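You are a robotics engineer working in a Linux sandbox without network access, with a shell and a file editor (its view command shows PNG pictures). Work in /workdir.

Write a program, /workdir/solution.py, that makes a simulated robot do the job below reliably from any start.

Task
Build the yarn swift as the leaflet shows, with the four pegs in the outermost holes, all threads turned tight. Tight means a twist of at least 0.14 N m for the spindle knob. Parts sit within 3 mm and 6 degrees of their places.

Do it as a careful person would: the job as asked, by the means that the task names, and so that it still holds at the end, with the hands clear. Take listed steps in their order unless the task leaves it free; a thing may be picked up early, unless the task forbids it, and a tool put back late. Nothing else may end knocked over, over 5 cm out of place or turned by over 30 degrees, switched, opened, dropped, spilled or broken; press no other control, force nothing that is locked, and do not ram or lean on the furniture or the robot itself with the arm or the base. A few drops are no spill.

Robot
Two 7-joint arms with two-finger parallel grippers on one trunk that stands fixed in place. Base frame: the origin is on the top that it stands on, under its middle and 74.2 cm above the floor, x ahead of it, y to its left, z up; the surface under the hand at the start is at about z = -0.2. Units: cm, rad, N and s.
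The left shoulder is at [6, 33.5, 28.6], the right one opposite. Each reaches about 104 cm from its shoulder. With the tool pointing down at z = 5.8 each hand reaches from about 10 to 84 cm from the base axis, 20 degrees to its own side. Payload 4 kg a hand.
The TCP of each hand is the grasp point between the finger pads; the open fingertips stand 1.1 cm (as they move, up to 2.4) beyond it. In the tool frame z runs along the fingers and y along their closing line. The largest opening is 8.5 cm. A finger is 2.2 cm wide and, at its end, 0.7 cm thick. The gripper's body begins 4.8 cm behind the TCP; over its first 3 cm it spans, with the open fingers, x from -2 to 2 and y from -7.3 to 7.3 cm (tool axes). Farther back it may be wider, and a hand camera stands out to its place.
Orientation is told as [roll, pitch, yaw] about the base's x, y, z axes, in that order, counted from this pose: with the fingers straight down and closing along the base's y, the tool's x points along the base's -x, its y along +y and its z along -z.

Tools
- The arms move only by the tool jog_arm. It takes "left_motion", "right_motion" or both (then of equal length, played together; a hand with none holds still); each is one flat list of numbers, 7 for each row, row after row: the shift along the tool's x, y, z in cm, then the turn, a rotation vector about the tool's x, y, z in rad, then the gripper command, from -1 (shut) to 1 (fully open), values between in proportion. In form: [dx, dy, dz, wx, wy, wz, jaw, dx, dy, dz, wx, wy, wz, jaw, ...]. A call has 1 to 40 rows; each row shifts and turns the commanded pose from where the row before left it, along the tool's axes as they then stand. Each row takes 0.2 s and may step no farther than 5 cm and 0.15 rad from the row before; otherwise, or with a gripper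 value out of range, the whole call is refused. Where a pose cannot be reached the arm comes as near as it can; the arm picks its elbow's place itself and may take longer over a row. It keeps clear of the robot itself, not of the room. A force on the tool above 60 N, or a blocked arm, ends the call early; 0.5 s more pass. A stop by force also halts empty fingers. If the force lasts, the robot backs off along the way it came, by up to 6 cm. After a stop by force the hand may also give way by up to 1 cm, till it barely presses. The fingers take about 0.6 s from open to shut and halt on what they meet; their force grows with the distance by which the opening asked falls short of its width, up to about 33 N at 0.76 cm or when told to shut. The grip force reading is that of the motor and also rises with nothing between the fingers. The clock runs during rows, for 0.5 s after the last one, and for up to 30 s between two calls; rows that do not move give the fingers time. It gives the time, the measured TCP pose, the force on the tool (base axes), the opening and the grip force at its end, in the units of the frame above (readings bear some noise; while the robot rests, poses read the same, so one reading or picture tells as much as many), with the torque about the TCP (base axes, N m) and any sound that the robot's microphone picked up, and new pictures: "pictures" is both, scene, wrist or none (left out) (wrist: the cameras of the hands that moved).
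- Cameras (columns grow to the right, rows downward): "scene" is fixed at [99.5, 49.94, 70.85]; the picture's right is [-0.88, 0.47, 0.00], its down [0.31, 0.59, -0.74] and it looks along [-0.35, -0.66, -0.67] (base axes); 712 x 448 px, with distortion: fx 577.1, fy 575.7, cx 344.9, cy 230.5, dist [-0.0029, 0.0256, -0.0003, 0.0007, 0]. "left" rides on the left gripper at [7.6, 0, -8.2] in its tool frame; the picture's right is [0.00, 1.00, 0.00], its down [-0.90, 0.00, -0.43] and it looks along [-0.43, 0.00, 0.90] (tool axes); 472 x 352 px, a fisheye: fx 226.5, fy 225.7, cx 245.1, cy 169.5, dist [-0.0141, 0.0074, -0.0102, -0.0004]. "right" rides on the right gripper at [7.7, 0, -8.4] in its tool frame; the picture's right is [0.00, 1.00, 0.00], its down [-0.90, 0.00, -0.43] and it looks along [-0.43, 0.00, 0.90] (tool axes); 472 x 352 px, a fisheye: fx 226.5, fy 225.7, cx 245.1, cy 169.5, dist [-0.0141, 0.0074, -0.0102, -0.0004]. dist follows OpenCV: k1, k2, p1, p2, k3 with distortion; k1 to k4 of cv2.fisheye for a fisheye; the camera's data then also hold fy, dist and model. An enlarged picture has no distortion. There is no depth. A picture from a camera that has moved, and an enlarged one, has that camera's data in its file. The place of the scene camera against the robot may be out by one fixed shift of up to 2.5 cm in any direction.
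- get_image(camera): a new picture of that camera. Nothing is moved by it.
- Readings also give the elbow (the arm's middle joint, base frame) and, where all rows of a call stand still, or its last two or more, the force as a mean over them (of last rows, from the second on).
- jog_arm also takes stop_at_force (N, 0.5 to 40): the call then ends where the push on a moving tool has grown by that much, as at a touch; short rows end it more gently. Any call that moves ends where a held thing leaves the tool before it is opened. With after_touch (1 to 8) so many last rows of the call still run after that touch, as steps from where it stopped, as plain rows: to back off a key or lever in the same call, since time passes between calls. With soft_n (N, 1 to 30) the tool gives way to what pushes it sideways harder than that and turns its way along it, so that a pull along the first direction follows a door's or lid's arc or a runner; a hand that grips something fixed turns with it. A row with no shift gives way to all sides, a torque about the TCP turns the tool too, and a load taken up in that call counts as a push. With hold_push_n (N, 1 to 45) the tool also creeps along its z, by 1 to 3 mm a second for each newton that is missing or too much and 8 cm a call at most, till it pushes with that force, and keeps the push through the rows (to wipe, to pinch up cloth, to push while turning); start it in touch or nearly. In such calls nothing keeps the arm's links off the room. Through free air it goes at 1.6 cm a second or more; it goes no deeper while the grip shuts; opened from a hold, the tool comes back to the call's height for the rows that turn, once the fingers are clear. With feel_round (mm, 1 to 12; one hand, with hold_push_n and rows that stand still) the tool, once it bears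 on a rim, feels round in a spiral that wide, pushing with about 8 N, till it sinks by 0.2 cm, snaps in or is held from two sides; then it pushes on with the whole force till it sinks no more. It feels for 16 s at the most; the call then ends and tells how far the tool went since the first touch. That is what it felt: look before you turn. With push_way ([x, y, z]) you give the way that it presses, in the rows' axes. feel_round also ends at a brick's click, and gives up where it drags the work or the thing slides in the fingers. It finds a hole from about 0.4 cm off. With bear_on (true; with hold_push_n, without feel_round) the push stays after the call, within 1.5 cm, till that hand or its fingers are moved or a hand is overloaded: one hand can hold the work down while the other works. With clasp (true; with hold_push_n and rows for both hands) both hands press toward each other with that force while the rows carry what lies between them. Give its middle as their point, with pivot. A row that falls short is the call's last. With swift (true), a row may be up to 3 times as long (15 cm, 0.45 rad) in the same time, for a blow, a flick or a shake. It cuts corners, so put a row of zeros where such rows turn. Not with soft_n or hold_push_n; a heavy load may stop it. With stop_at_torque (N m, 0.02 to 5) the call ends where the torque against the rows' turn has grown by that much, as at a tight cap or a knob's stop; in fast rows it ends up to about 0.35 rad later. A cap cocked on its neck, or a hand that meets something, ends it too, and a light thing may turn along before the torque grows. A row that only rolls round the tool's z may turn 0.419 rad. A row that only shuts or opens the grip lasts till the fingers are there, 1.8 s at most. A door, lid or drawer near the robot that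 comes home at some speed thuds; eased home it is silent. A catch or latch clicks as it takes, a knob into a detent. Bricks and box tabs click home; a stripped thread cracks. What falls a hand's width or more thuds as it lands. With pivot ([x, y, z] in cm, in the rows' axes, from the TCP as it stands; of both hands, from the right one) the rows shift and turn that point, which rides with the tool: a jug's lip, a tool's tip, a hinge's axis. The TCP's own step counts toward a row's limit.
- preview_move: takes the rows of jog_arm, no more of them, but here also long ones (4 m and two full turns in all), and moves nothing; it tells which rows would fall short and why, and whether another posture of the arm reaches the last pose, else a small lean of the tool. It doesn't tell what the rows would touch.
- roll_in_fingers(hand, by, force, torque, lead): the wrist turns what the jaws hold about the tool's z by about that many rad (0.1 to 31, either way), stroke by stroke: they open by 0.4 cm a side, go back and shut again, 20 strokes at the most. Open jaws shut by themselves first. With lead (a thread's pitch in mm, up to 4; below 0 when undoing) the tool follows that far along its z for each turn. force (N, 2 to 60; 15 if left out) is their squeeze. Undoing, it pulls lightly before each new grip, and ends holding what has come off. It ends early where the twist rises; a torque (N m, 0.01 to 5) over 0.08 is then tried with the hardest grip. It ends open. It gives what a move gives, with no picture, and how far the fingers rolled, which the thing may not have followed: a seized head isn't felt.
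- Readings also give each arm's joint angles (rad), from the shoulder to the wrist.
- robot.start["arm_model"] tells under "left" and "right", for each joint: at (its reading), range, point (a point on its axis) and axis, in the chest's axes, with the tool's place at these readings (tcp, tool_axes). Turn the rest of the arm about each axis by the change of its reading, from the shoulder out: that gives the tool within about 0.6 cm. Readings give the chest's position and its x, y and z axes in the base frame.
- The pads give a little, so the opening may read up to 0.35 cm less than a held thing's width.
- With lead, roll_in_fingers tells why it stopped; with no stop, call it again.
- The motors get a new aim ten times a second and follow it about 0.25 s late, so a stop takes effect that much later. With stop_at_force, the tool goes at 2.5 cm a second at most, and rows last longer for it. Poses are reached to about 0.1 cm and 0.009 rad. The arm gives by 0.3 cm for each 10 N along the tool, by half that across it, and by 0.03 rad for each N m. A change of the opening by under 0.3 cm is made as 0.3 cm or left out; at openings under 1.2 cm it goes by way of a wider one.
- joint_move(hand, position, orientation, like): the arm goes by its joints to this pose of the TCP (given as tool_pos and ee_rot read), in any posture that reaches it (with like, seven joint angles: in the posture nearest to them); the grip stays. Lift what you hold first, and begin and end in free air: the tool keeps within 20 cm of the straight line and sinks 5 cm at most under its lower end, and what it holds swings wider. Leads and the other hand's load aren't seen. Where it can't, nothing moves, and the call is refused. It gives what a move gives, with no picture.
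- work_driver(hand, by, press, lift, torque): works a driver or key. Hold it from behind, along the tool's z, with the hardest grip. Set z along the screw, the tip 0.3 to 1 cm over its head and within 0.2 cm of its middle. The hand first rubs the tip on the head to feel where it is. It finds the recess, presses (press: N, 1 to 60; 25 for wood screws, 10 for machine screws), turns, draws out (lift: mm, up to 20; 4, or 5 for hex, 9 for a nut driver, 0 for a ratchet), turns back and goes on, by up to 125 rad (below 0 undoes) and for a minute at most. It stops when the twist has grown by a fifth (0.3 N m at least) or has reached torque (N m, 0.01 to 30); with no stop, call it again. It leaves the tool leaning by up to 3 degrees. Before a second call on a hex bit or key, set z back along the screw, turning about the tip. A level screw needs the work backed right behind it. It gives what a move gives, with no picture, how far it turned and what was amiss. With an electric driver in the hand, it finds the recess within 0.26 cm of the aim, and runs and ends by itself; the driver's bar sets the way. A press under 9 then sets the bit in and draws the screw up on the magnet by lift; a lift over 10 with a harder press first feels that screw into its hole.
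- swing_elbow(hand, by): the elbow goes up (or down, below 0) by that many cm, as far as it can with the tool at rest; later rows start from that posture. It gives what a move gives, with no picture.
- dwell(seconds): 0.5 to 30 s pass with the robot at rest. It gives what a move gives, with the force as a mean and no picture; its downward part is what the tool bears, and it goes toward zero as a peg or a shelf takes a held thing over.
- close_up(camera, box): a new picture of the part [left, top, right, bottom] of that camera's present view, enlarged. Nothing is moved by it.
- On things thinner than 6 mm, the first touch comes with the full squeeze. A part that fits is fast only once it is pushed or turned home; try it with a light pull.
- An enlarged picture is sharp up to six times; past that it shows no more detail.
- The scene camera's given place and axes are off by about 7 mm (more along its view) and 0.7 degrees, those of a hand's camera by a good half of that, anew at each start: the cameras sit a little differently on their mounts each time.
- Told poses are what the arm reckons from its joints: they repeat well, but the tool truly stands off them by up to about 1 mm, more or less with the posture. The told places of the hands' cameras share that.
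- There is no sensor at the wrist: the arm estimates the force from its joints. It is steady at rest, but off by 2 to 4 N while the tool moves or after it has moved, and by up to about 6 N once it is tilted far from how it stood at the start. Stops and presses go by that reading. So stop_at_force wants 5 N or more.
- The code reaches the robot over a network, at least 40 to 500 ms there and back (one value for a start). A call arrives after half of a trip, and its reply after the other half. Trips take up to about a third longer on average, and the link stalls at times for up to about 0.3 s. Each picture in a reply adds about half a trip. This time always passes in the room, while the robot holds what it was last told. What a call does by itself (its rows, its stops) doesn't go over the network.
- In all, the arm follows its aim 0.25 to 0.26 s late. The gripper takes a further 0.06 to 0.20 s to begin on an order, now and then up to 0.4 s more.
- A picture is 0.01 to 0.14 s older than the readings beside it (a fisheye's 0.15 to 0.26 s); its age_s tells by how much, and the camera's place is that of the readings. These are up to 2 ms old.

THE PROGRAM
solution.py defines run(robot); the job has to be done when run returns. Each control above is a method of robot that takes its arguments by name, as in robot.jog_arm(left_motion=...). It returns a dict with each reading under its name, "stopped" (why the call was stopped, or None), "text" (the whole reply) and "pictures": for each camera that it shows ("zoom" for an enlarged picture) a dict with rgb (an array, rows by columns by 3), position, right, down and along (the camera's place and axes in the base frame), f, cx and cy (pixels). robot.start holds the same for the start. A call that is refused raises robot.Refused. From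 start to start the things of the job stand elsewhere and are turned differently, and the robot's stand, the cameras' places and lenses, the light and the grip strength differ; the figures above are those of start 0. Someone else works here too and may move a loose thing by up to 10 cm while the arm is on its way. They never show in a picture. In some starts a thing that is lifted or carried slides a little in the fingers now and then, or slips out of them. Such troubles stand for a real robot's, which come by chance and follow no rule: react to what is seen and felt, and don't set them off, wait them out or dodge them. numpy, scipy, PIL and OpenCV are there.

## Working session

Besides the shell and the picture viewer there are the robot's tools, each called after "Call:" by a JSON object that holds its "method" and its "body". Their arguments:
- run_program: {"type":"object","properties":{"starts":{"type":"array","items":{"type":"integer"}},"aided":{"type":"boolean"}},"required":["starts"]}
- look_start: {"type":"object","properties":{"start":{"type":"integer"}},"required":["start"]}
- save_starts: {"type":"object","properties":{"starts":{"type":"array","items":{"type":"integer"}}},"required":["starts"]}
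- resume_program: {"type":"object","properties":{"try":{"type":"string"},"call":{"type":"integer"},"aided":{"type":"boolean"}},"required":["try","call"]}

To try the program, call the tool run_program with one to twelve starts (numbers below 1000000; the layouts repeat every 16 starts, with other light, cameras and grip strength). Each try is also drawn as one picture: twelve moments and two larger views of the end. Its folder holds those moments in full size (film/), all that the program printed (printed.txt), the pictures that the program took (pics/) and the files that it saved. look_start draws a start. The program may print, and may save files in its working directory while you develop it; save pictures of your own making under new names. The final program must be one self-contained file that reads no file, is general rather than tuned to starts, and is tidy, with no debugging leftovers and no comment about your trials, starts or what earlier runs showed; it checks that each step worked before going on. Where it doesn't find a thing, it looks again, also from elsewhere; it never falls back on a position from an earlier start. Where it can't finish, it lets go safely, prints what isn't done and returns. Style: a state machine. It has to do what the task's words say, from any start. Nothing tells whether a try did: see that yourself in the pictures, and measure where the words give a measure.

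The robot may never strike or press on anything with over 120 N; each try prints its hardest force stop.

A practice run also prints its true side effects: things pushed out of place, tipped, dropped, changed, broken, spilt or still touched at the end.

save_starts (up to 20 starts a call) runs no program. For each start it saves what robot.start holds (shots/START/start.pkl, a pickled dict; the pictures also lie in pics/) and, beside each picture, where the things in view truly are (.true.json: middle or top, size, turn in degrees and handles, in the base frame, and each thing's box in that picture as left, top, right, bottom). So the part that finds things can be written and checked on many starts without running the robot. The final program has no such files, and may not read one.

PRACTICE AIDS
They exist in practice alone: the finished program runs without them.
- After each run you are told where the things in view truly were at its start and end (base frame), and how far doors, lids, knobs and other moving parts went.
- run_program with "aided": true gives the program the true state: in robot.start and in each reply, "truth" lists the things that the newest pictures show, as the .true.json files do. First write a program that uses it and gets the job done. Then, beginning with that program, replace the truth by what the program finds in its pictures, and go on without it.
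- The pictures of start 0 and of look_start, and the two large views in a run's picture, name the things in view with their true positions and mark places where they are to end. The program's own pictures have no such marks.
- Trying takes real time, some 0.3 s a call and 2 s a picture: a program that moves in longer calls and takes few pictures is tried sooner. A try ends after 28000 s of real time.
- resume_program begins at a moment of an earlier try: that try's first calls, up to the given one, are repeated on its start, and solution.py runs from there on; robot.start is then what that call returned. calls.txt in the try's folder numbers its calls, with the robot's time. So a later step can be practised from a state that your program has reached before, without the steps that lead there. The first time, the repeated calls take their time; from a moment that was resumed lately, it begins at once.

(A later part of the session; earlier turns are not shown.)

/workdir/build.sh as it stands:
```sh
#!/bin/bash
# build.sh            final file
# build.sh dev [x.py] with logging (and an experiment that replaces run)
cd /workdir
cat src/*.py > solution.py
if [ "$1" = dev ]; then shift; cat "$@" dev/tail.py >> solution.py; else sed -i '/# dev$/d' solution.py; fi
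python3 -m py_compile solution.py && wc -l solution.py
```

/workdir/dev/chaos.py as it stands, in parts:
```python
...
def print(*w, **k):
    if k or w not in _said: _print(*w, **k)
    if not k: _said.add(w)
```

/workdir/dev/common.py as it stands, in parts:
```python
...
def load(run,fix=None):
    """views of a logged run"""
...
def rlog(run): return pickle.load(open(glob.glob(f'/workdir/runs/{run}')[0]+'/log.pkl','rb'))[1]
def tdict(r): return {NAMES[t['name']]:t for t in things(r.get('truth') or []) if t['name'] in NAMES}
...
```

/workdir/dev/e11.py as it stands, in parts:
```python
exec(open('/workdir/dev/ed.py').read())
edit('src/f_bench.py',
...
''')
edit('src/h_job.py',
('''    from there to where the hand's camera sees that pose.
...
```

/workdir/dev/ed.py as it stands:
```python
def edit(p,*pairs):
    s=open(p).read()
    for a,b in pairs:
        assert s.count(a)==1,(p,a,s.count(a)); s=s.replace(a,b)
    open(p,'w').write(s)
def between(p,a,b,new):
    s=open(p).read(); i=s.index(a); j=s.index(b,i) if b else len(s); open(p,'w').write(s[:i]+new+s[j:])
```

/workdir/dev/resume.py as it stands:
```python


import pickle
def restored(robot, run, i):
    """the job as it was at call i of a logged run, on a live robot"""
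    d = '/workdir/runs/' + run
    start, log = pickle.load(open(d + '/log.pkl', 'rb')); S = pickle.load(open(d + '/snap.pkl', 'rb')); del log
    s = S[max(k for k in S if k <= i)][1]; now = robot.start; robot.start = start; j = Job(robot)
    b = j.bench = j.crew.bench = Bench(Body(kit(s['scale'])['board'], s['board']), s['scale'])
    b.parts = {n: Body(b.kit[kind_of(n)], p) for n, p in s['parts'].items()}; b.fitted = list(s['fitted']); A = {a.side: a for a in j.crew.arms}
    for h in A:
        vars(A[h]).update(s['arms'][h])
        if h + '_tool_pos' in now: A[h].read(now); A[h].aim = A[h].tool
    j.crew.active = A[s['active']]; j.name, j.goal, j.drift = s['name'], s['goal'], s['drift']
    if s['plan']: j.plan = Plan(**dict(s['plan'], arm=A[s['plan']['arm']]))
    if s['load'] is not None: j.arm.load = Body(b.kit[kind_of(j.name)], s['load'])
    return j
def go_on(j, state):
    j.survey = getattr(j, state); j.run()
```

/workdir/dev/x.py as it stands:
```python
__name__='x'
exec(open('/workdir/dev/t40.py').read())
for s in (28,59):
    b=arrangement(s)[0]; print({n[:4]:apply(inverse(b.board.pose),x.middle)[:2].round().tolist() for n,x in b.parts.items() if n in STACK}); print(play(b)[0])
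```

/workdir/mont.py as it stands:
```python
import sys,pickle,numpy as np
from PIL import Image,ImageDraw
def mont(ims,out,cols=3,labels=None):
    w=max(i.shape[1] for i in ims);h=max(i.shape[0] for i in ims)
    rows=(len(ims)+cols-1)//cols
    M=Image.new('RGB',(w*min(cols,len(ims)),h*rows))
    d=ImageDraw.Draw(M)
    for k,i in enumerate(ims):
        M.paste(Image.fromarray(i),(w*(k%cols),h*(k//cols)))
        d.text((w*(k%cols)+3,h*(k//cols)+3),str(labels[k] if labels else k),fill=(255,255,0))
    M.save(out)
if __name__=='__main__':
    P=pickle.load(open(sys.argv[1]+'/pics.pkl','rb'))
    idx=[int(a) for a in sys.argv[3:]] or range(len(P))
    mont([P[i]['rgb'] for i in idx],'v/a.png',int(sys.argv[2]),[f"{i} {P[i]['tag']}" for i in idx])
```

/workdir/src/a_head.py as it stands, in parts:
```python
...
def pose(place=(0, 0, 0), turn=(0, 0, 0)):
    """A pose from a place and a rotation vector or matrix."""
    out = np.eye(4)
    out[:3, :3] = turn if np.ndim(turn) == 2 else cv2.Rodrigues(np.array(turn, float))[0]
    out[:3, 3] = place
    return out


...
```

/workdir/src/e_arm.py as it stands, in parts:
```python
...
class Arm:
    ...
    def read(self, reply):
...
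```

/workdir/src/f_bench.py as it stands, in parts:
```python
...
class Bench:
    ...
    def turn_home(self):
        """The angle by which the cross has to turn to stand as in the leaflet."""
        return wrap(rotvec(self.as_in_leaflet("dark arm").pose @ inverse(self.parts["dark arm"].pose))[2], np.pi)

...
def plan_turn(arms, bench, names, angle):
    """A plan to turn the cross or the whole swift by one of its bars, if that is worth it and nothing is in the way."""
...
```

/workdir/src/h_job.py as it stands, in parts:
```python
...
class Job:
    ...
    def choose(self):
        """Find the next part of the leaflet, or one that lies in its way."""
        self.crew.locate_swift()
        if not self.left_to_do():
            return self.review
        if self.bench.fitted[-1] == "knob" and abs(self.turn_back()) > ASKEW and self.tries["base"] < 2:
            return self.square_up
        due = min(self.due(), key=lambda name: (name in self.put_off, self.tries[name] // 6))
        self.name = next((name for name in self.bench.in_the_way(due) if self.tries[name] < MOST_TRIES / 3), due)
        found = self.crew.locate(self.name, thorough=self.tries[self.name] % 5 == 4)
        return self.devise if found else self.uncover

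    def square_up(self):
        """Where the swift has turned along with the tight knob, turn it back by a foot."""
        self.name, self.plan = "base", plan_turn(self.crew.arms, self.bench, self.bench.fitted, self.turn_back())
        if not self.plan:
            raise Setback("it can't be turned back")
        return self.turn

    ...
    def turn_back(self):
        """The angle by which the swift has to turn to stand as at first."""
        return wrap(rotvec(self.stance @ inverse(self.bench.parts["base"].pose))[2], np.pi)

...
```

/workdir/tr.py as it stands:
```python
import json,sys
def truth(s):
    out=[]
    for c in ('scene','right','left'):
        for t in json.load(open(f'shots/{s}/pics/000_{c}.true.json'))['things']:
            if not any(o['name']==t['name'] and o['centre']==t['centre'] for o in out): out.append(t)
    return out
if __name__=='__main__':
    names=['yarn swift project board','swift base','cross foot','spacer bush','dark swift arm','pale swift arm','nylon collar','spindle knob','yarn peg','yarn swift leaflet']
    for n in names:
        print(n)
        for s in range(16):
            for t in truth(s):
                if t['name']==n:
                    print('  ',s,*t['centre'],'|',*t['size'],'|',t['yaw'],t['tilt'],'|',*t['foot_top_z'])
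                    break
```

```bash
cd /workdir && cat > dev/e12.py <<'E'
exec(open('/workdir/dev/ed.py').read())
edit('src/h_job.py',
('''turn it back by a foot."""
        self.name, self.plan = "base", plan_turn(self.crew.arms, self.bench, self.bench.fitted, self.turn_back())
''','''turn it back by a foot that the cross leaves free."""
        arms, bench, self.name = self.crew.arms, self.bench, "base"
        self.plan = (plan_turn(arms, bench, bench.fitted, self.turn_back())
                     or plan_turn(arms, bench, bench.cross, bench.turn_home()))
'''),
('self.tries["base"] < 2','self.tries["base"] < 3'))
E
python3 dev/e12.py; python3 - <<'E'
import pickle
for run in ('036_start81','035_start64','054_start409','036_start75'):
    S=pickle.load(open(f'/workdir/runs/{run}/snap.pkl','rb')); print(run,[(i,t) for i,(t,s) in S.items() if s and s['fitted'][-1]=='knob'][:2],[(i,t) for i,(t,s) in S.items() if t=='check knob'])
E
```

```text
036_start81 [(344, 'choose knob'), (352, 'reach peg 1')] [(340, 'check knob')]
035_start64 [(380, 'choose knob'), (388, 'reach peg 1')] [(376, 'check knob')]
054_start409 [] [(409, 'check knob')]
036_start75 [(392, 'choose knob'), (400, 'reach peg 1')] [(388, 'check knob')]
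```

```bash
cd /workdir && cat > dev/x1.py <<'E'

def run(robot):
    j = restored(robot, '036_start81', 340); j.stance = j.bench.board.pose
    j.devise = j.finish
    go_on(j, 'check')
    # once more, from a larger turn to either side
    for a in (-0.5, 0):
        j.stance = pose(turn=a * Z) @ j.bench.board.pose; j.tries.clear(); go_on(j, 'choose')
E
./build.sh dev dev/resume.py dev/x1.py
```

```text
2188 solution.py
```

Call:
{"method": "resume_program", "body": {"try": "036_start81", "call": 339, "aided": true}}

```text
start 81: the program ran to its end; ended at 1051 s after 74 calls; force stops 0; side effects: none; picture: runs/060_start81/film.png
truly, at the start (base frame, cm): cross foot middle [69.9, -28.3, 1.2], turned 78.0 degrees; spacer bush middle [56.2, -13.5, 1.5], turned -63.0 degrees; dark swift arm middle [50.8, -20.2, 1.2], turned 86.0 degrees; pale swift arm middle [43.7, -19.7, 1.2], turned 86.0 degrees; nylon collar middle [56.9, -6.3, 0.7], turned -49.0 degrees; yarn peg middle [68.7, 32.6, 5.9], turned 86.0 degrees; yarn peg middle [62.1, 33.0, 5.9], turned 86.0 degrees; yarn peg middle [55.5, 33.5, 5.9], turned 86.0 degrees; yarn peg middle [49.0, 34.0, 5.9], turned 86.0 degrees; spindle knob middle [72.1, -11.0, 1.0], turned 67.0 degrees; duster middle [42.7, 55.3, 0.8], its own corners [[48.3, 52.9, 0.5], [48.3, 61.1, -0.7], [34.2, 49.4, -0.7], [38.9, 41.8, -0.5]], 32% lying open; yarn swift leaflet middle [23.3, -4.4, 12.8], turned 90.0 degrees; yarn swift project board middle [56.4, -1.7, 0.7], turned 86.0 degrees
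truly, at the end (base frame, cm): cross foot middle [57.7, 12.3, 1.2], turned -6.0 degrees; spacer bush middle [57.6, 12.3, 3.4], turned -2.0 degrees; dark swift arm middle [57.6, 12.4, 5.7], turned 128.0 degrees; pale swift arm middle [57.6, 12.4, 5.7], turned 38.0 degrees; nylon collar middle [57.6, 12.3, 7.1], turned -38.0 degrees; yarn peg middle [68.7, 32.5, 5.9], turned 86.0 degrees; yarn peg middle [62.2, 33.0, 5.9], turned 86.0 degrees; yarn peg middle [55.6, 33.5, 5.9], turned 86.0 degrees; yarn peg middle [49.0, 33.9, 5.9], turned 86.0 degrees; spindle knob middle [57.7, 12.3, 8.8], turned 92.0 degrees; duster middle [42.7, 55.3, 0.8], its own corners [[48.3, 52.9, 0.5], [48.3, 61.1, -0.7], [34.2, 49.4, -0.7], [38.9, 41.8, -0.5]], 32% lying open; purple band t-shirt middle [33.7, -59.8, 3.6], its own corners (two of the hem, then the upper outer ends) [[46.7, -60.7, -0.3], [32.7, -62.2, -0.6], [44.8, -48.3, -0.6], [41.1, -66.7, -0.6]], the middle of its top edge [21.1, -56.0, -0.2], 13% lying open
The swift is built.
The swift is built.
The swift is built.
real 287 cpu 38 calls 74 from 6224
```

```bash
cd /workdir && cat runs/060_start81/notes.txt | cut -c1-110; cat > dev/t70.py <<'E'
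exec(open('/workdir/dev/common.py').read())
for i,(n,kw,r,t) in enumerate(rlog('060_start81'),1):
    if n=='jog_arm' and t.startswith('turn'):
        h='left' if 'left_motion' in kw else 'right'; T=tdict(r)
        print(i,t,h[0],r[h+'_tool_pos'],r[h+'_finger_gap'],r[h+'_force'],[(k[:4],T[k]['yaw']) for k in('base','cross foot','dark arm','knob') if k in T],T.get('cross foot',{}).get('centre'),r['stopped'])
E
python3 dev/t70.py
```

```text
== 0 check knob
host [-0.072 -0.198 -0.016] [-0.    -0.     0.002] 0.57
check [-0.001 -0.022 -0.064] 0.98 0.52
== 4 choose knob
swift dark arm [57.695 12.474  0.206] 0.0 0.48
swift base [57.521 12.525 -0.087] 1.4 0.47
== 8 square_up knob
== 8 turn base
elbow right 6.5 [ 35.1  -27.79  58.6 ] [ 33.584 -23.522  58.933] [-0.058 -0.011 -0.026]
== 16 choose base
swift dark arm [57.749 12.436  0.272] -3.7 0.58
swift base [57.738 12.31   0.173] -1.4 0.47
inspect peg 1 [48.974 33.92   5.902] 0.0 -> [49.002 33.963  5.816] 0.0 0.49
== 28 finish peg 1
== 29 choose peg 1
swift dark arm [57.713 12.507  0.256] 0.3 0.58
swift base [57.73  12.64   0.175] 0.5 0.41
== 33 square_up peg 1
== 33 turn base
elbow right 5.3 [ 38.1 -29.1  55.5] [ 37.363 -25.842  55.728] [ 0.025 -0.019  0.06 ]
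== 41 choose base
swift dark arm [57.68  12.373  0.284] 4.4 0.6
swift base [57.717 12.403  0.227] 0.7 0.44
inspect peg 1 [49.002 33.963  5.816] 0.0 -> [49.009 33.959  5.846] 0.0 0.51
== 51 finish peg 1
== 52 choose peg 1
swift dark arm [57.613 12.464  0.247] 0.2 0.54
swift base [57.62  12.497  0.083] 0.4 0.42
== 56 square_up peg 1
== 56 turn base
== 63 choose base
swift dark arm [57.678 12.326  0.303] -4.6 0.65
swift base [57.694 12.44   0.288] -0.7 0.47
inspect peg 1 [49.009 33.959  5.846] 0.0 -> [49.017 33.937  5.927] 0.0 0.36
== 73 finish peg 1
9 turn base l [46.04, 50.0, 35.54] 8.51 [1.4, -0.6, 1.7] [('cros', -22.0), ('dark', 114.0), ('knob', 73.0)] [57.7, 12.4, 1.2] None
10 turn base r [52.9, 1.0, 8.18] 8.51 [1.9, -2.9, 1.7] [('base', 67.0), ('cros', -22.0), ('dark', 114.0), ('knob', 73.0)] [57.7, 12.4, 1.2] None
12 turn base r [52.92, 1.01, 8.19] 5.0 [1.5, -2.2, 0.7] [('base', 67.0), ('cros', -22.0), ('dark', 114.0), ('knob', 73.0)] [57.7, 12.4, 1.2] None
13 turn base r [53.0, 0.99, 2.98] 5.0 [-0.2, -1.5, 0.5] [('base', 67.0), ('cros', -22.0), ('dark', 114.0), ('knob', 73.0)] [57.7, 12.4, 1.2] None
14 turn base r [53.01, 0.99, 2.99] 3.4 [0.1, -1.6, 1.3] [('base', 67.0), ('cros', -22.0), ('dark', 114.0), ('knob', 74.0)] [57.7, 12.4, 1.2] None
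15 turn base r [56.71, 0.17, 3.01] 3.4 [2.3, -0.9, 3.1] [('base', 85.0), ('cros', -6.0), ('dark', 128.0), ('knob', 91.0)] [57.7, 12.4, 1.2] None
16 turn base r [56.68, 0.18, 3.01] 5.0 [3.4, -0.3, 3.9] [('base', 85.0), ('cros', -6.0), ('dark', 128.0), ('knob', 91.0)] [57.7, 12.4, 1.2] None
34 turn base l [45.99, 50.06, 35.47] 8.51 [1.4, -0.5, 1.8] [('cros', -6.0), ('dark', 128.0), ('knob', 91.0)] [57.7, 12.4, 1.2] None
35 turn base r [56.67, 0.39, 8.26] 8.51 [2.2, -0.7, 1.0] [('base', 85.0), ('cros', -6.0), ('dark', 128.0), ('knob', 91.0)] [57.7, 12.4, 1.2] None
37 turn base r [56.7, 0.34, 8.3] 5.0 [2.4, -3.6, 3.4] [('base', 85.0), ('cros', -6.0), ('dark', 128.0), ('knob', 91.0)] [57.7, 12.4, 1.2] None
38 turn base r [56.68, 0.36, 3.05] 5.0 [2.2, -0.2, 2.0] [('base', 85.0), ('cros', -6.0), ('dark', 128.0), ('knob', 91.0)] [57.7, 12.4, 1.2] None
39 turn base r [56.69, 0.36, 3.06] 3.4 [2.3, -0.5, 1.5] [('base', 85.0), ('cros', -6.0), ('dark', 128.0), ('knob', 91.0)] [57.7, 12.5, 1.2] None
40 turn base r [51.15, 2.11, 3.07] 3.4 [0.2, -0.1, 3.0] [('base', 58.0), ('cros', -31.0), ('dark', 105.0), ('knob', 64.0)] [57.6, 12.4, 1.2] None
41 turn base r [51.14, 2.11, 3.06] 5.0 [1.1, 0.1, 2.3] [('base', 58.0), ('cros', -31.0), ('dark', 105.0), ('knob', 64.0)] [57.6, 12.4, 1.2] None
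57 turn base l [45.97, 50.01, 35.58] 8.51 [1.2, -1.7, 1.5] [('cros', -31.0), ('dark', 105.0), ('knob', 64.0)] [57.6, 12.4, 1.2] None
58 turn base r [51.16, 1.95, 8.19] 8.51 [0.1, -0.6, 0.9] [('base', 58.0), ('cros', -31.0), ('dark', 105.0), ('knob', 64.0)] [57.6, 12.4, 1.2] None
59 turn base r [51.17, 1.99, 8.16] 5.0 [-0.8, -1.0, 1.1] [('base', 58.0), ('cros', -31.0), ('dark', 105.0), ('knob', 64.0)] [57.6, 12.4, 1.2] None
60 turn base r [51.2, 1.97, 2.97] 5.0 [1.0, -3.0, 0.6] [('base', 58.0), ('cros', -31.0), ('dark', 105.0), ('knob', 64.0)] [57.6, 12.4, 1.2] None
61 turn base r [51.21, 1.97, 2.98] 3.4 [1.2, -3.1, 1.0] [('base', 58.0), ('cros', -31.0), ('dark', 105.0), ('knob', 65.0)] [57.6, 12.4, 1.2] None
62 turn base r [56.69, 0.12, 2.99] 3.4 [0.1, 0.1, 3.6] [('base', 85.0), ('cros', -6.0), ('dark', 128.0), ('knob', 92.0)] [57.7, 12.3, 1.2] None
63 turn base r [56.68, 0.12, 2.97] 5.0 [0.4, -0.1, 2.8] [('base', 85.0), ('cros', -6.0), ('dark', 128.0), ('knob', 92.0)] [57.7, 12.3, 1.2] None
```

View /workdir/runs/060_start81/film.png

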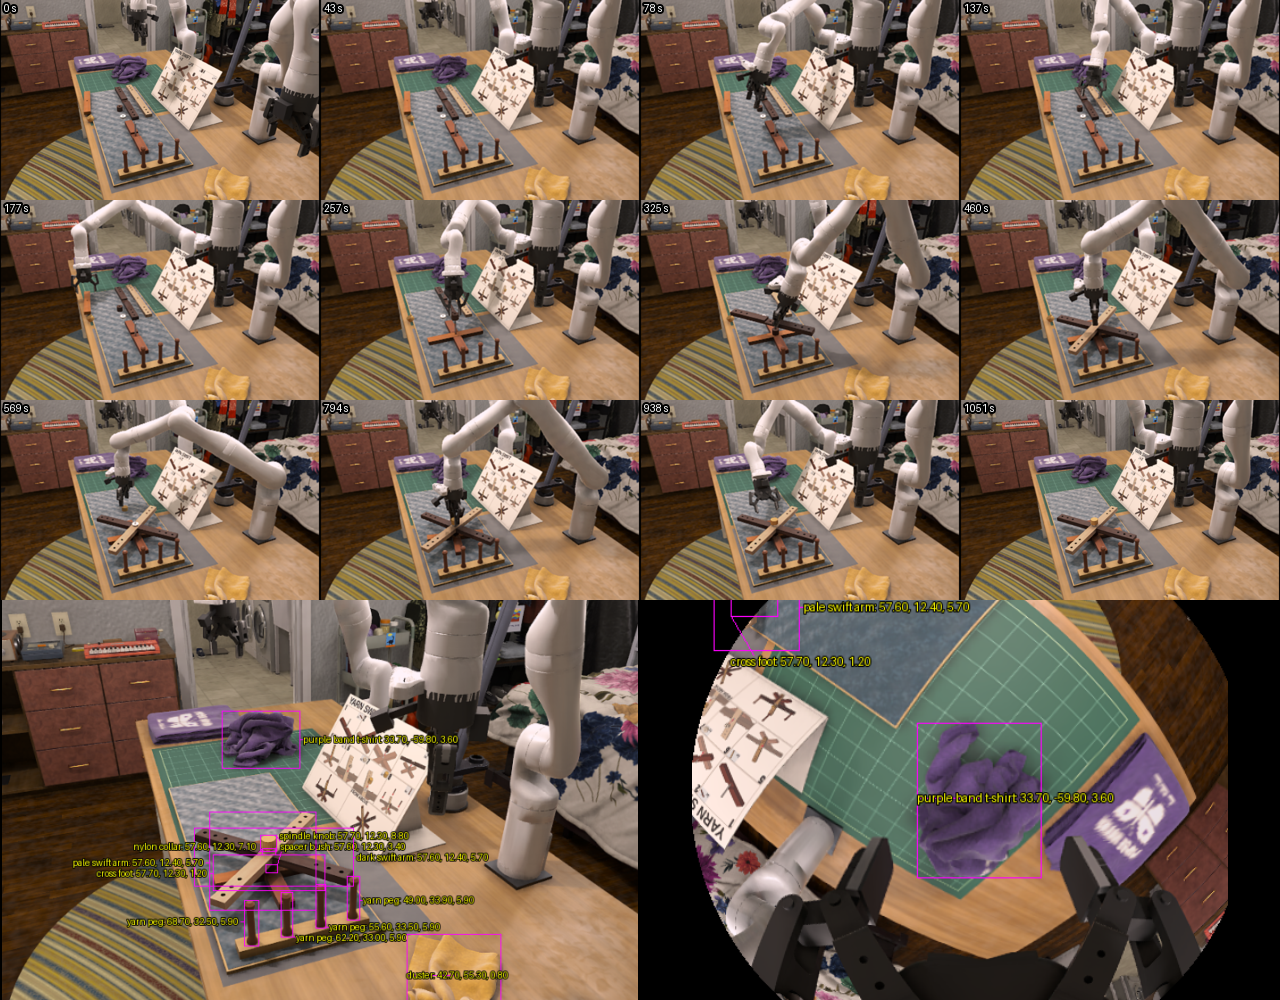

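```bash
cd /workdir && ./build.sh && cp -r src bak/src_061 && cp solution.py bak/solution_061.py; grep -nE "note\(|# dev|truth|pickle" solution.py; awk 'length>130{print FILENAME": "FNR}' solution.py; diff bak/solution_058.py solution.py | grep -c '^>'
```

```text
2104 solution.py
45
```

Call:
{"method": "run_program", "body": {"starts": [515,516,517,518,519,520,521,522,524,525,526,527]}}

```text
start 515: the program ran to its end; ended at 1186 s after 543 calls; force stops 0; side effects: none; picture: runs/061_start515/film.png
truly, at the start (base frame, cm): cross foot middle [68.8, -16.7, 0.9], turned 87.0 degrees; spacer bush middle [60.3, -7.8, 1.3], turned 76.0 degrees; dark swift arm middle [54.5, -10.9, 0.9], turned 87.0 degrees; pale swift arm middle [47.5, -10.6, 0.9], turned 87.0 degrees; nylon collar middle [60.2, -1.5, 0.5], turned 123.0 degrees; yarn peg middle [71.2, 42.1, 5.6], turned 87.0 degrees; yarn peg middle [64.6, 42.4, 5.6], turned 87.0 degrees; yarn peg middle [58.0, 42.7, 5.6], turned 87.0 degrees; yarn peg middle [51.5, 43.1, 5.6], turned 87.0 degrees; spindle knob middle [61.1, -23.2, 1.0], turned -4.0 degrees; yarn swift leaflet middle [25.7, -4.8, 13.1], turned 80.0 degrees; swift base middle [60.3, 21.8, 4.3], turned 87.0 degrees; duster middle [44.7, 64.4, 0.6], its own corners [[50.4, 62.1, 0.3], [50.2, 70.3, -0.9], [36.3, 58.2, -0.9], [41.3, 50.8, -0.7]], 32% lying open; yarn swift project board middle [59.7, 7.7, 0.5], turned 87.0 degrees
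truly, at the end (base frame, cm): cross foot middle [60.5, 21.8, 0.9], turned -2.0 degrees; dark swift arm middle [60.5, 21.8, 5.4], turned 132.0 degrees; pale swift arm middle [60.5, 21.8, 5.4], turned -138.0 degrees; nylon collar middle [60.5, 21.7, 6.8], turned 138.0 degrees; yarn peg middle [72.9, 33.2, 10.1], turned 72.0 degrees; yarn peg middle [49.0, 34.3, 10.1], turned 27.0 degrees; yarn peg middle [71.9, 9.3, 10.1], turned 27.0 degrees; yarn peg middle [48.0, 10.3, 10.1], turned -33.0 degrees; spindle knob middle [60.5, 21.8, 8.5], turned 75.0 degrees; purple band t-shirt middle [38.3, -50.9, 3.4], its own corners (two of the hem, then the upper outer ends) [[51.4, -51.6, -0.5], [37.4, -53.3, -0.8], [49.2, -39.1, -0.8], [45.9, -57.7, -0.8]], the middle of its top edge [25.7, -47.4, -0.4], 13% lying open; duster middle [44.7, 64.4, 0.6], its own corners [[50.4, 62.1, 0.3], [50.2, 70.3, -0.9], [36.3, 58.2, -0.9], [41.3, 50.8, -0.7]], 32% lying open
bush: stopped in row 11 (left hand): the held thing left the tool; the commanded pose is now the measured one
The swift is built.

start 516: the program ran to its end; ended at 1019 s after 501 calls; force stops 0; side effects: none; picture: runs/061_start516/film.png
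truly, at the start (base frame, cm): cross foot middle [68.9, -16.8, 1.6], turned 95.0 degrees; spacer bush middle [61.1, 1.6, 2.0], turned 68.0 degrees; dark swift arm middle [53.7, -12.8, 1.6], turned 95.0 degrees; pale swift arm middle [46.6, -13.4, 1.6], turned 95.0 degrees; nylon collar middle [69.7, 2.6, 1.1], turned 1.0 degrees; yarn peg middle [63.3, 42.9, 6.4], turned 95.0 degrees; yarn peg middle [56.7, 42.4, 6.4], turned 95.0 degrees; yarn peg middle [50.0, 41.8, 6.4], turned 95.0 degrees; yarn peg middle [43.3, 41.2, 6.4], turned 95.0 degrees; spindle knob middle [61.6, -24.9, 1.7], turned 113.0 degrees; yarn swift leaflet middle [18.9, -5.5, 12.0], turned 94.0 degrees; swift base middle [55.2, 20.9, 5.0], turned 95.0 degrees; yarn swift project board middle [56.4, 6.6, 1.1], turned 95.0 degrees; duster middle [34.0, 60.9, 1.2], its own corners [[40.0, 59.3, 0.9], [38.7, 67.4, -0.3], [26.6, 53.6, -0.3], [32.4, 46.9, -0.1]], 32% lying open
truly, at the end (base frame, cm): cross foot middle [55.2, 20.9, 1.6], turned 7.0 degrees; dark swift arm middle [55.2, 20.8, 6.2], turned 140.0 degrees; pale swift arm middle [55.2, 20.8, 6.2], turned -130.0 degrees; nylon collar middle [55.2, 20.8, 7.6], turned 13.0 degrees; yarn peg middle [66.3, 33.9, 10.9], turned 109.0 degrees; yarn peg middle [42.0, 32.0, 11.0], turned 80.0 degrees; yarn peg middle [68.3, 9.8, 11.0], turned 110.0 degrees; yarn peg middle [44.1, 7.7, 10.9], turned 65.0 degrees; spindle knob middle [55.2, 20.8, 9.3], turned 34.0 degrees; purple band t-shirt middle [43.0, -54.2, 4.0], its own corners (two of the hem, then the upper outer ends) [[56.0, -53.2, 0.1], [42.4, -56.8, -0.2], [52.2, -41.2, -0.2], [51.4, -60.0, -0.2]], the middle of its top edge [30.0, -52.5, 0.2], 13% lying open; duster middle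 [34.0, 60.9, 1.2], its own corners [[40.0, 59.3, 0.9], [38.7, 67.4, -0.3], [26.6, 53.6, -0.3], [32.4, 46.9, -0.1]], 32% lying open
The swift is built.

start 517: the program ran to its end; ended at 1039 s after 496 calls; force stops 0; side effects: none; picture: runs/061_start517/film.png
truly, at the start (base frame, cm): cross foot middle [69.6, -15.5, 1.4], turned 90.0 degrees; spacer bush middle [70.4, 7.2, 1.8], turned -141.0 degrees; dark swift arm middle [54.5, -10.1, 1.4], turned 90.0 degrees; pale swift arm middle [47.2, -10.1, 1.4], turned 90.0 degrees; nylon collar middle [64.2, 2.0, 0.9], turned -111.0 degrees; yarn peg middle [69.2, 45.6, 6.3], turned 90.0 degrees; yarn peg middle [62.4, 45.6, 6.3], turned 90.0 degrees; yarn peg middle [55.5, 45.6, 6.3], turned 90.0 degrees; yarn peg middle [48.7, 45.6, 6.3], turned 90.0 degrees; spindle knob middle [74.4, -1.9, 1.5], turned 146.0 degrees; yarn swift leaflet middle [23.0, -2.9, 12.8], turned 79.0 degrees; swift base middle [58.9, 24.0, 4.9], turned 90.0 degrees; yarn swift project board middle [58.9, 9.4, 0.9], turned 90.0 degrees; duster middle [41.4, 65.3, 0.9], its own corners [[47.1, 63.3, 0.7], [46.5, 71.4, -0.5], [33.3, 58.8, -0.5], [38.5, 51.6, -0.3]], 32% lying open
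truly, at the end (base frame, cm): cross foot middle [59.1, 23.8, 1.4], turned 0.0 degrees; dark swift arm middle [59.1, 23.8, 6.1], turned 134.0 degrees; pale swift arm middle [59.1, 23.8, 6.0], turned -136.0 degrees; nylon collar middle [59.1, 23.8, 7.5], turned -96.0 degrees; yarn peg middle [46.8, 36.4, 10.9], turned 45.0 degrees; yarn peg middle [71.6, 36.1, 10.9], turned 104.0 degrees; yarn peg middle [46.6, 11.5, 10.9], turned 60.0 degrees; yarn peg middle [71.4, 11.3, 10.9], turned 14.0 degrees; spindle knob middle [59.1, 23.8, 9.3], turned 107.0 degrees; purple band t-shirt middle [40.3, -50.1, 3.8], its own corners (two of the hem, then the upper outer ends) [[53.3, -50.2, -0.1], [39.5, -52.6, -0.4], [50.6, -37.9, -0.5], [48.2, -56.6, -0.5]], the middle of its top edge [27.4, -47.2, -0.1], 13% lying open; duster middle [41.4, 65.3, 0.9], its own corners [[47.1, 63.3, 0.7], [46.5, 71.4, -0.5], [33.3, 58.8, -0.5], [38.5, 51.6, -0.3]], 32% lying open; swift base middle [59.1, 23.8, 4.9], turned 88.0 degrees
The swift is built.

start 518: the program ran to its end; ended at 1007 s after 515 calls; force stops 0; side effects: none; picture: runs/061_start518/film.png
truly, at the start (base frame, cm): cross foot middle [68.2, -25.3, 1.1], turned 88.0 degrees; spacer bush middle [64.0, -6.0, 1.5], turned -136.0 degrees; dark swift arm middle [53.4, -19.5, 1.1], turned 88.0 degrees; pale swift arm middle [45.0, -23.5, 1.1], turned -92.0 degrees; nylon collar middle [59.3, -22.8, 0.6], turned 177.0 degrees; yarn peg middle [69.7, 35.1, 6.0], turned 88.0 degrees; yarn peg middle [63.0, 35.3, 6.0], turned 88.0 degrees; yarn peg middle [56.2, 35.5, 6.0], turned 88.0 degrees; yarn peg middle [49.5, 35.8, 6.0], turned 88.0 degrees; spindle knob middle [73.4, -19.0, 1.2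], turned 123.0 degrees; yarn swift leaflet middle [24.3, -4.3, 11.5], turned 94.0 degrees; swift base middle [58.9, 14.0, 4.6], turned 88.0 degrees; yarn swift project board middle [58.4, -0.4, 0.6], turned 88.0 degrees; duster middle [42.7, 56.1, 0.7], its own corners [[48.4, 53.8, 0.4], [48.0, 62.0, -0.7], [34.4, 49.8, -0.7], [39.4, 42.4, -0.6]], 32% lying open
truly, at the end (base frame, cm): cross foot middle [58.9, 14.0, 1.1], turned -2.0 degrees; dark swift arm middle [58.9, 14.0, 5.8], turned 133.0 degrees; pale swift arm middle [58.9, 14.0, 5.7], turned -137.0 degrees; nylon collar middle [58.9, 14.1, 7.2], turned -153.0 degrees; yarn peg middle [47.2, 26.9, 10.6], turned 118.0 degrees; yarn peg middle [71.7, 25.9, 10.6], turned 58.0 degrees; yarn peg middle [46.3, 2.3, 10.6], turned -17.0 degrees; yarn peg middle [70.7, 1.3, 10.6], turned 103.0 degrees; spindle knob middle [58.9, 14.0, 8.9], turned 150.0 degrees; purple band t-shirt middle [37.9, -59.3, 3.6], its own corners (two of the hem, then the upper outer ends) [[50.9, -59.8, -0.4], [37.0, -61.7, -0.6], [48.6, -47.4, -0.7], [45.6, -66.0, -0.7]], the middle of its top edge [25.2, -56.0, -0.3], 13% lying open; duster middle [42.7, 56.1, 0.7], its own corners [[48.4, 53.8, 0.4], [48.0, 62.0, -0.7], [34.4, 49.8, -0.7], [39.4, 42.4, -0.6]], 32% lying open
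The swift is built.

start 519: the program ran to its end; ended at 1129 s after 541 calls; force stops 0; side effects: none; picture: runs/061_start519/film.png
truly, at the start (base frame, cm): cross foot middle [75.1, -31.2, 1.4], turned -94.0 degrees; spacer bush middle [63.3, -13.3, 2.0], turned 15.0 degrees; dark swift arm middle [54.2, -26.5, 1.6], turned 95.0 degrees; pale swift arm middle [48.4, -32.0, 1.6], turned 91.0 degrees; nylon collar middle [65.9, -29.4, 1.1], turned 144.0 degrees; yarn peg middle [63.7, 27.9, 6.2], turned 95.0 degrees; yarn peg middle [57.2, 27.3, 6.2], turned 95.0 degrees; yarn peg middle [50.7, 26.8, 6.2], turned 95.0 degrees; yarn peg middle [44.2, 26.2, 6.2], turned 95.0 degrees; spindle knob middle [62.3, -8.2, 1.7], turned 2.0 degrees; yarn swift leaflet middle [26.5, -22.2, 13.4], turned 93.0 degrees; swift base middle [55.7, 6.4, 4.9], turned 95.0 degrees; yarn swift project board middle [56.8, -7.5, 1.1], turned 95.0 degrees; duster middle [34.6, 46.7, 1.2], its own corners [[40.5, 45.2, 0.9], [39.2, 53.2, -0.2], [27.1, 39.5, -0.2], [32.9, 32.8, 0.0]], 32% lying open
truly, at the end (base frame, cm): cross foot middle [56.0, 6.6, 1.6], turned -177.0 degrees; spacer bush middle [56.0, 6.6, 3.8], turned 0.0 degrees; dark swift arm middle [56.0, 6.6, 6.1], turned -42.0 degrees; pale swift arm middle [56.0, 6.6, 6.0], turned 48.0 degrees; nylon collar middle [56.0, 6.6, 7.4], turned 177.0 degrees; yarn peg middle [43.5, 17.9, 10.7], turned 128.0 degrees; yarn peg middle [67.3, 19.0, 10.7], turned 123.0 degrees; yarn peg middle [44.7, -5.8, 10.7], turned 2.0 degrees; yarn peg middle [68.5, -4.7, 10.7], turned 18.0 degrees; spindle knob middle [56.0, 6.6, 9.1], turned -92.0 degrees; duster middle [34.6, 46.7, 1.2], its own corners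 [[40.5, 45.2, 0.9], [39.2, 53.2, -0.2], [27.1, 39.5, -0.2], [32.9, 32.8, 0.0]], 32% lying open; purple band t-shirt middle [43.4, -68.4, 4.1], its own corners (two of the hem, then the upper outer ends) [[56.4, -67.4, 0.2], [42.8, -70.9, -0.1], [52.6, -55.3, -0.2], [51.8, -74.1, -0.2]], the middle of its top edge [30.4, -66.6, 0.2], 13% lying open; yarn swift leaflet middle [26.5, -22.2, 13.4], turned 93.0 degrees
cross foot: stopped in row 5 (right hand): the held thing left the tool; the commanded pose is now the measured one
The swift is built.

start 520: the program ran to its end; ended at 1115 s after 549 calls; force stops 0; side effects: none; picture: runs/061_start520/film.png
truly, at the start (base frame, cm): cross foot middle [76.6, -3.9, 0.6], turned -89.0 degrees; spacer bush middle [64.7, -0.4, 1.4], turned -126.0 degrees; dark swift arm middle [54.3, -22.2, 1.0], turned 91.0 degrees; pale swift arm middle [47.0, -10.8, 1.0], turned -94.0 degrees; nylon collar middle [62.7, -31.5, 0.5], turned 172.0 degrees; yarn peg middle [69.9, 36.3, 5.7], turned 90.0 degrees; yarn peg middle [63.3, 36.3, 5.7], turned 90.0 degrees; yarn peg middle [56.8, 36.3, 5.7], turned 90.0 degrees; yarn peg middle [50.3, 36.4, 5.7], turned 90.0 degrees; spindle knob middle [68.1, -11.0, 1.1], turned 73.0 degrees; yarn swift leaflet middle [27.4, -16.8, 12.7], turned 99.0 degrees; swift base middle [60.1, 15.7, 4.4], turned 90.0 degrees; yarn swift project board middle [60.1, 1.7, 0.5], turned 90.0 degrees
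truly, at the end (base frame, cm): cross foot middle [60.4, 15.4, 1.0], turned -178.0 degrees; dark swift arm middle [60.4, 15.4, 5.5], turned 137.0 degrees; pale swift arm middle [60.4, 15.4, 5.5], turned 47.0 degrees; nylon collar middle [60.4, 15.5, 6.9], turned -176.0 degrees; yarn peg middle [71.9, 27.7, 10.1], turned 92.0 degrees; yarn peg middle [48.2, 27.0, 10.1], turned 16.0 degrees; yarn peg middle [72.6, 3.9, 10.1], turned 17.0 degrees; yarn peg middle [48.8, 3.2, 10.1], turned 121.0 degrees; spindle knob middle [60.4, 15.4, 8.5], turned 134.0 degrees; purple band t-shirt middle [41.5, -57.8, 3.5], its own corners (two of the hem, then the upper outer ends) [[54.6, -57.9, -0.4], [40.7, -60.3, -0.7], [51.8, -45.6, -0.8], [49.4, -64.2, -0.8]], the middle of its top edge [28.7, -54.9, -0.4], 13% lying open; duster middle [42.5, 57.6, 0.6], its own corners [[48.2, 55.6, 0.4], [47.6, 63.8, -0.8], [34.4, 51.1, -0.8], [39.6, 43.9, -0.6]], 32% lying open
The swift is built.

start 521: the program ran to its end; ended at 1179 s after 554 calls; force stops 0; side effects: none; picture: runs/061_start521/film.png
truly, at the start (base frame, cm): cross foot middle [80.2, -20.7, 1.8], turned -56.0 degrees; spacer bush middle [65.9, -17.2, 2.2], turned 13.0 degrees; dark swift arm middle [60.0, -23.3, 1.8], turned 135.0 degrees; pale swift arm middle [54.9, -28.5, 1.8], turned 135.0 degrees; nylon collar middle [55.9, 1.1, 1.3], turned -45.0 degrees; yarn peg middle [30.7, 26.6, 6.7], turned 135.0 degrees; yarn peg middle [25.9, 21.7, 6.7], turned 135.0 degrees; yarn peg middle [21.1, 16.8, 6.7], turned 135.0 degrees; yarn peg middle [16.2, 12.0, 6.7], turned 135.0 degrees; spindle knob middle [52.0, -7.6, 1.9], turned 18.0 degrees; swift base middle [38.9, 4.0,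 5.3], turned 135.0 degrees; yarn swift leaflet middle [36.3, -39.8, 12.5], turned 130.0 degrees; yarn swift project board middle [49.3, -6.4, 1.3], turned 135.0 degrees
truly, at the end (base frame, cm): cross foot middle [39.0, 3.8, 1.8], turned -135.0 degrees; spacer bush middle [39.0, 3.8, 4.1], turned 102.0 degrees; dark swift arm middle [39.0, 3.8, 6.5], turned 179.0 degrees; pale swift arm middle [39.0, 3.8, 6.5], turned -91.0 degrees; nylon collar middle [38.9, 3.8, 7.9], turned -28.0 degrees; yarn peg middle [21.4, 4.1, 11.4], turned 119.0 degrees; yarn peg middle [39.3, 21.5, 11.3], turned 104.0 degrees; yarn peg middle [38.7, -13.7, 11.4], turned 104.0 degrees; yarn peg middle [56.5, 3.5, 11.4], turned 134.0 degrees; spindle knob middle [39.0, 3.8, 9.7], turned -109.0 degrees; yarn swift leaflet middle [36.3, -39.8, 12.5], turned 130.0 degrees
pale arm: stopped in row 4 (right hand): the held thing left the tool; the commanded pose is now the measured one
The swift is built.

start 522: the program ran to its end; ended at 1084 s after 513 calls; force stops 0; side effects: none; picture: runs/061_start522/film.png
truly, at the start (base frame, cm): cross foot middle [67.4, -26.7, 1.2], turned 87.0 degrees; spacer bush middle [70.0, -3.7, 1.6], turned -48.0 degrees; dark swift arm middle [51.7, -17.7, 1.2], turned 89.0 degrees; pale swift arm middle [46.2, -20.3, 1.2], turned 87.0 degrees; nylon collar middle [61.5, -21.0, 0.7], turned -95.0 degrees; yarn peg middle [70.1, 32.0, 5.9], turned 87.0 degrees; yarn peg middle [63.6, 32.3, 5.9], turned 87.0 degrees; yarn peg middle [57.1, 32.7, 5.9], turned 87.0 degrees; yarn peg middle [50.5, 33.0, 5.9], turned 87.0 degrees; spindle knob middle [61.1, -30.0, 1.3], turned -79.0 degrees; yarn swift leaflet middle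 [27.9, -21.3, 11.6], turned 92.0 degrees; swift base middle [59.2, 11.8, 4.5], turned 87.0 degrees; yarn swift project board middle [58.4, -2.3, 0.7], turned 87.0 degrees; duster middle [43.9, 54.6, 0.8], its own corners [[49.5, 52.2, 0.5], [49.4, 60.4, -0.6], [35.5, 48.4, -0.6], [40.3, 41.0, -0.5]], 32% lying open
truly, at the end (base frame, cm): cross foot middle [59.6, 11.5, 1.2], turned 175.0 degrees; dark swift arm middle [59.7, 11.5, 5.7], turned -49.0 degrees; pale swift arm middle [59.6, 11.5, 5.6], turned -139.0 degrees; nylon collar middle [59.6, 11.5, 7.1], turned -68.0 degrees; yarn peg middle [48.6, 24.3, 10.3], turned 42.0 degrees; yarn peg middle [72.4, 22.5, 10.3], turned 56.0 degrees; yarn peg middle [46.9, 0.5, 10.3], turned 26.0 degrees; yarn peg middle [70.7, -1.2, 10.3], turned 101.0 degrees; spindle knob middle [59.6, 11.5, 8.7], turned 41.0 degrees; purple band t-shirt middle [36.7, -60.7, 3.7], its own corners (two of the hem, then the upper outer ends) [[49.7, -61.4, -0.3], [35.8, -63.1, -0.5], [47.6, -49.0, -0.6], [44.2, -67.5, -0.6]], the middle of its top edge [24.0, -57.1, -0.2], 13% lying open; duster middle [43.9, 54.6, 0.8], its own corners [[49.5, 52.2, 0.5], [49.4, 60.4, -0.6], [35.5, 48.4, -0.6], [40.3, 41.0, -0.5]], 32% lying open; yarn swift leaflet middle [27.9, -21.3, 11.6], turned 92.0 degrees
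The swift is built.

start 524: the program ran to its end; ended at 1071 s after 558 calls; force stops 0; side effects: none; picture: runs/061_start524/film.png
truly, at the start (base frame, cm): cross foot middle [72.8, -4.4, 1.0], turned 91.0 degrees; spacer bush middle [70.8, 11.7, 1.8], turned 38.0 degrees; dark swift arm middle [65.3, 2.8, 1.4], turned 93.0 degrees; pale swift arm middle [45.0, -1.9, 1.4], turned 85.0 degrees; nylon collar middle [59.9, -8.4, 0.9], turned 32.0 degrees; yarn peg middle [65.4, 45.3, 6.1], turned 91.0 degrees; yarn peg middle [58.8, 45.2, 6.1], turned 91.0 degrees; yarn peg middle [52.2, 45.1, 6.1], turned 91.0 degrees; yarn peg middle [45.7, 45.0, 6.1], turned 91.0 degrees; spindle knob middle [53.0, -18.4, 1.5], turned -148.0 degrees; purple band t-shirt middle [38.2, -49.5, 3.9], its own corners (two of the hem, then the upper outer ends) [[51.2, -49.4, 0.0], [37.4, -52.0, -0.3], [48.3, -37.1, -0.4], [46.2, -55.8, -0.4]], the middle of its top edge [25.3, -46.8, 0.0], 13% lying open; folded purple t-shirt middle [54.4, -79.9, 2.5], turned 92.0 degrees; duster middle [37.6, 66.0, 1.0], its own corners [[43.4, 64.0, 0.8], [42.8, 72.1, -0.4], [29.7, 59.3, -0.4], [35.0, 52.2, -0.2]], 32% lying open; folded purple t-shirt middle [53.8, -79.1, 0.4], turned 89.0 degrees; swift base middle [55.8, 24.3, 4.8], turned 91.0 degrees
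truly, at the end (base frame, cm): cross foot middle [55.8, 24.3, 1.4], turned 2.0 degrees; dark swift arm middle [55.8, 24.2, 5.9], turned -44.0 degrees; pale swift arm middle [55.8, 24.2, 5.9], turned -134.0 degrees; nylon collar middle [55.8, 24.2, 7.3], turned 62.0 degrees; yarn peg middle [43.6, 36.0, 10.6], turned 155.0 degrees; yarn peg middle [67.5, 36.4, 10.6], turned 45.0 degrees; yarn peg middle [44.0, 12.1, 10.6], turned 136.0 degrees; yarn peg middle [67.9, 12.5, 10.6], turned 105.0 degrees; spindle knob middle [55.8, 24.3, 9.0], turned -112.0 degrees; purple band t-shirt middle [38.2, -49.5, 3.9], its own corners (two of the hem, then the upper outer ends) [[51.2, -49.4, 0.0], [37.4, -52.0, -0.3], [48.3, -37.1, -0.4], [46.2, -55.8, -0.4]], the middle of its top edge [25.3, -46.8, 0.0], 13% lying open; duster middle [37.6, 66.0, 1.0], its own corners [[43.4, 64.0, 0.8], [42.8, 72.1, -0.4], [29.7, 59.3, -0.4], [35.0, 52.2, -0.2]], 32% lying open; swift base middle [55.8, 24.3, 4.8], turned 91.0 degrees
knob: stopped in row 6 (left hand): the held thing left the tool; the commanded pose is now the measured one
The swift is built.

start 525: the program ran to its end; ended at 1329 s after 617 calls; force stops 0; side effects: none; picture: runs/061_start525/film.png
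truly, at the start (base frame, cm): cross foot middle [66.9, -27.3, 1.4], turned 81.0 degrees; spacer bush middle [75.4, -10.2, 1.0], turned -83.0 degrees; dark swift arm middle [52.6, -16.5, 1.4], turned 88.0 degrees; pale swift arm middle [45.6, -16.2, 1.4], turned 88.0 degrees; nylon collar middle [62.1, 0.4, 0.9], turned 119.0 degrees; yarn peg middle [68.5, 36.2, 6.1], turned 88.0 degrees; yarn peg middle [62.0, 36.5, 6.1], turned 88.0 degrees; yarn peg middle [55.5, 36.7, 6.1], turned 88.0 degrees; yarn peg middle [49.0, 36.9, 6.1], turned 88.0 degrees; spindle knob middle [59.9, -15.4, 1.5], turned -94.0 degrees; swift base middle [58.0, 15.9, 4.7], turned 88.0 degrees; yarn swift leaflet middle [22.1, -4.1, 13.1], turned 101.0 degrees; yarn swift project board middle [57.5, 2.0, 0.9], turned 88.0 degrees; duster middle [41.9, 58.5, 1.0], its own corners [[47.6, 56.3, 0.8], [47.3, 64.4, -0.4], [33.6, 52.3, -0.4], [38.6, 44.9, -0.2]], 32% lying open
truly, at the end (base frame, cm): cross foot middle [58.3, 15.7, 1.4], turned -1.0 degrees; dark swift arm middle [58.3, 15.7, 5.9], turned 133.0 degrees; pale swift arm middle [58.3, 15.7, 5.9], turned -137.0 degrees; nylon collar middle [58.2, 15.8, 7.2], turned 129.0 degrees; yarn peg middle [46.9, 28.0, 10.5], turned 43.0 degrees; yarn peg middle [70.6, 27.1, 10.5], turned 58.0 degrees; yarn peg middle [69.7, 3.4, 10.5], turned 13.0 degrees; yarn peg middle [45.9, 4.4, 10.5], turned 73.0 degrees; spindle knob middle [58.3, 15.7, 8.9], turned -48.0 degrees; purple band t-shirt middle [36.8, -56.8, 3.9], its own corners (two of the hem, then the upper outer ends) [[49.9, -57.4, 0.0], [35.9, -59.3, -0.3], [47.5, -45.0, -0.4], [44.5, -63.5, -0.4]], the middle of its top edge [24.1, -53.5, 0.0], 13% lying open; duster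 middle [41.9, 58.5, 1.0], its own corners [[47.6, 56.3, 0.8], [47.3, 64.4, -0.4], [33.6, 52.3, -0.4], [38.6, 44.9, -0.2]], 32% lying open
knob: it is no longer where it was
The swift is built.

start 526: the program ran to its end; ended at 1272 s after 524 calls; force stops 0; side effects: none; picture: runs/061_start526/film.png
truly, at the start (base frame, cm): cross foot middle [68.0, -36.4, 1.6], turned 90.0 degrees; spacer bush middle [63.5, -27.3, 2.0], turned 80.0 degrees; dark swift arm middle [53.4, -31.1, 1.6], turned 90.0 degrees; pale swift arm middle [46.4, -31.1, 1.6], turned 90.0 degrees; nylon collar middle [61.3, -14.1, 1.2], turned -64.0 degrees; yarn peg middle [67.9, 22.7, 6.4], turned 90.0 degrees; yarn peg middle [61.3, 22.7, 6.4], turned 90.0 degrees; yarn peg middle [54.7, 22.8, 6.4], turned 90.0 degrees; yarn peg middle [48.1, 22.8, 6.4], turned 90.0 degrees; spindle knob middle [73.2, -27.7, 1.7], turned 34.0 degrees; swift base middle [57.9, 1.8, 5.0], turned 90.0 degrees; yarn swift leaflet middle [27.7, -31.4, 13.6], turned 93.0 degrees; yarn swift project board middle [57.8, -12.3, 1.2], turned 90.0 degrees; duster middle [40.5, 43.7, 1.3], its own corners [[46.2, 41.6, 1.0], [45.7, 49.8, -0.2], [32.4, 37.2, -0.2], [37.6, 30.0, 0.0]], 32% lying open
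truly, at the end (base frame, cm): cross foot middle [58.1, 1.8, 1.6], turned 178.0 degrees; spacer bush middle [58.1, 1.9, 3.9], turned 159.0 degrees; dark swift arm middle [58.1, 1.9, 6.2], turned -47.0 degrees; pale swift arm middle [58.1, 1.9, 6.1], turned 43.0 degrees; nylon collar middle [58.1, 1.9, 7.6], turned -111.0 degrees; yarn peg middle [46.5, 14.2, 10.9], turned 43.0 degrees; yarn peg middle [70.4, 13.6, 10.9], turned 58.0 degrees; yarn peg middle [45.8, -9.7, 10.9], turned 13.0 degrees; yarn peg middle [69.8, -10.4, 10.9], turned 43.0 degrees; spindle knob middle [58.1, 1.8, 9.3], turned 4.0 degrees; duster middle [40.5, 43.7, 1.3], its own corners [[46.2, 41.6, 1.0], [45.7, 49.8, -0.2], [32.4, 37.2, -0.2], [37.6, 30.0, 0.0]], 32% lying open; yarn swift leaflet middle [27.7, -31.4, 13.6], turned 93.0 degrees; purple band t-shirt middle [38.9, -71.7, 4.1], its own corners (two of the hem, then the upper outer ends) [[52.0, -71.8, 0.2], [38.2, -74.2, -0.1], [49.3, -59.5, -0.1], [46.8, -78.2, -0.1]], the middle of its top edge [26.1, -68.8, 0.3], 13% lying open
The swift is built.

start 527: the program ran to its end; ended at 1018 s after 467 calls; force stops 0; side effects: none; picture: runs/061_start527/film.png
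truly, at the start (base frame, cm): cross foot middle [70.2, -17.9, 1.4], turned 97.0 degrees; spacer bush middle [61.4, 8.1, 1.8], turned -30.0 degrees; dark swift arm middle [54.3, -14.3, 1.4], turned 97.0 degrees; pale swift arm middle [46.9, -15.2, 1.4], turned 97.0 degrees; nylon collar middle [59.1, 2.0, 0.9], turned 162.0 degrees; yarn peg middle [62.6, 43.8, 6.3], turned 97.0 degrees; yarn peg middle [55.7, 43.0, 6.3], turned 97.0 degrees; yarn peg middle [48.8, 42.2, 6.3], turned 97.0 degrees; yarn peg middle [41.9, 41.4, 6.3], turned 97.0 degrees; spindle knob middle [59.9, -11.2, 1.5], turned -33.0 degrees; yarn swift leaflet middle [19.3, -4.1, 12.9], turned 101.0 degrees; swift base middle [54.7, 20.7, 4.9], turned 97.0 degrees; yarn swift project board middle [56.5, 5.9, 0.9], turned 97.0 degrees; duster middle [32.5, 59.5, 0.9], its own corners [[38.5, 58.1, 0.6], [37.0, 66.1, -0.5], [25.3, 52.0, -0.5], [31.3, 45.5, -0.4]], 32% lying open
truly, at the end (base frame, cm): cross foot middle [54.9, 20.6, 1.4], turned 5.0 degrees; spacer bush middle [54.9, 20.5, 3.8], turned -115.0 degrees; dark swift arm middle [55.0, 20.6, 6.1], turned 140.0 degrees; pale swift arm middle [54.9, 20.6, 6.1], turned -129.0 degrees; nylon collar middle [54.9, 20.6, 7.6], turned 176.0 degrees; yarn peg middle [41.2, 31.9, 11.1], turned 111.0 degrees; yarn peg middle [66.3, 34.3, 11.1], turned 102.0 degrees; yarn peg middle [43.6, 6.8, 11.1], turned 66.0 degrees; yarn peg middle [68.7, 9.3, 11.1], turned 111.0 degrees; spindle knob middle [54.9, 20.6, 9.4], turned 6.0 degrees; purple band t-shirt middle [44.9, -55.3, 3.8], its own corners (two of the hem, then the upper outer ends) [[57.9, -53.9, -0.2], [44.4, -57.8, -0.4], [53.7, -42.0, -0.5], [53.5, -60.8, -0.5]], the middle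 of its top edge [31.8, -53.9, -0.1], 13% lying open; duster middle [32.5, 59.5, 0.9], its own corners [[38.5, 58.1, 0.6], [37.0, 66.1, -0.5], [25.3, 52.0, -0.5], [31.3, 45.5, -0.4]], 32% lying open
The swift is built.
```

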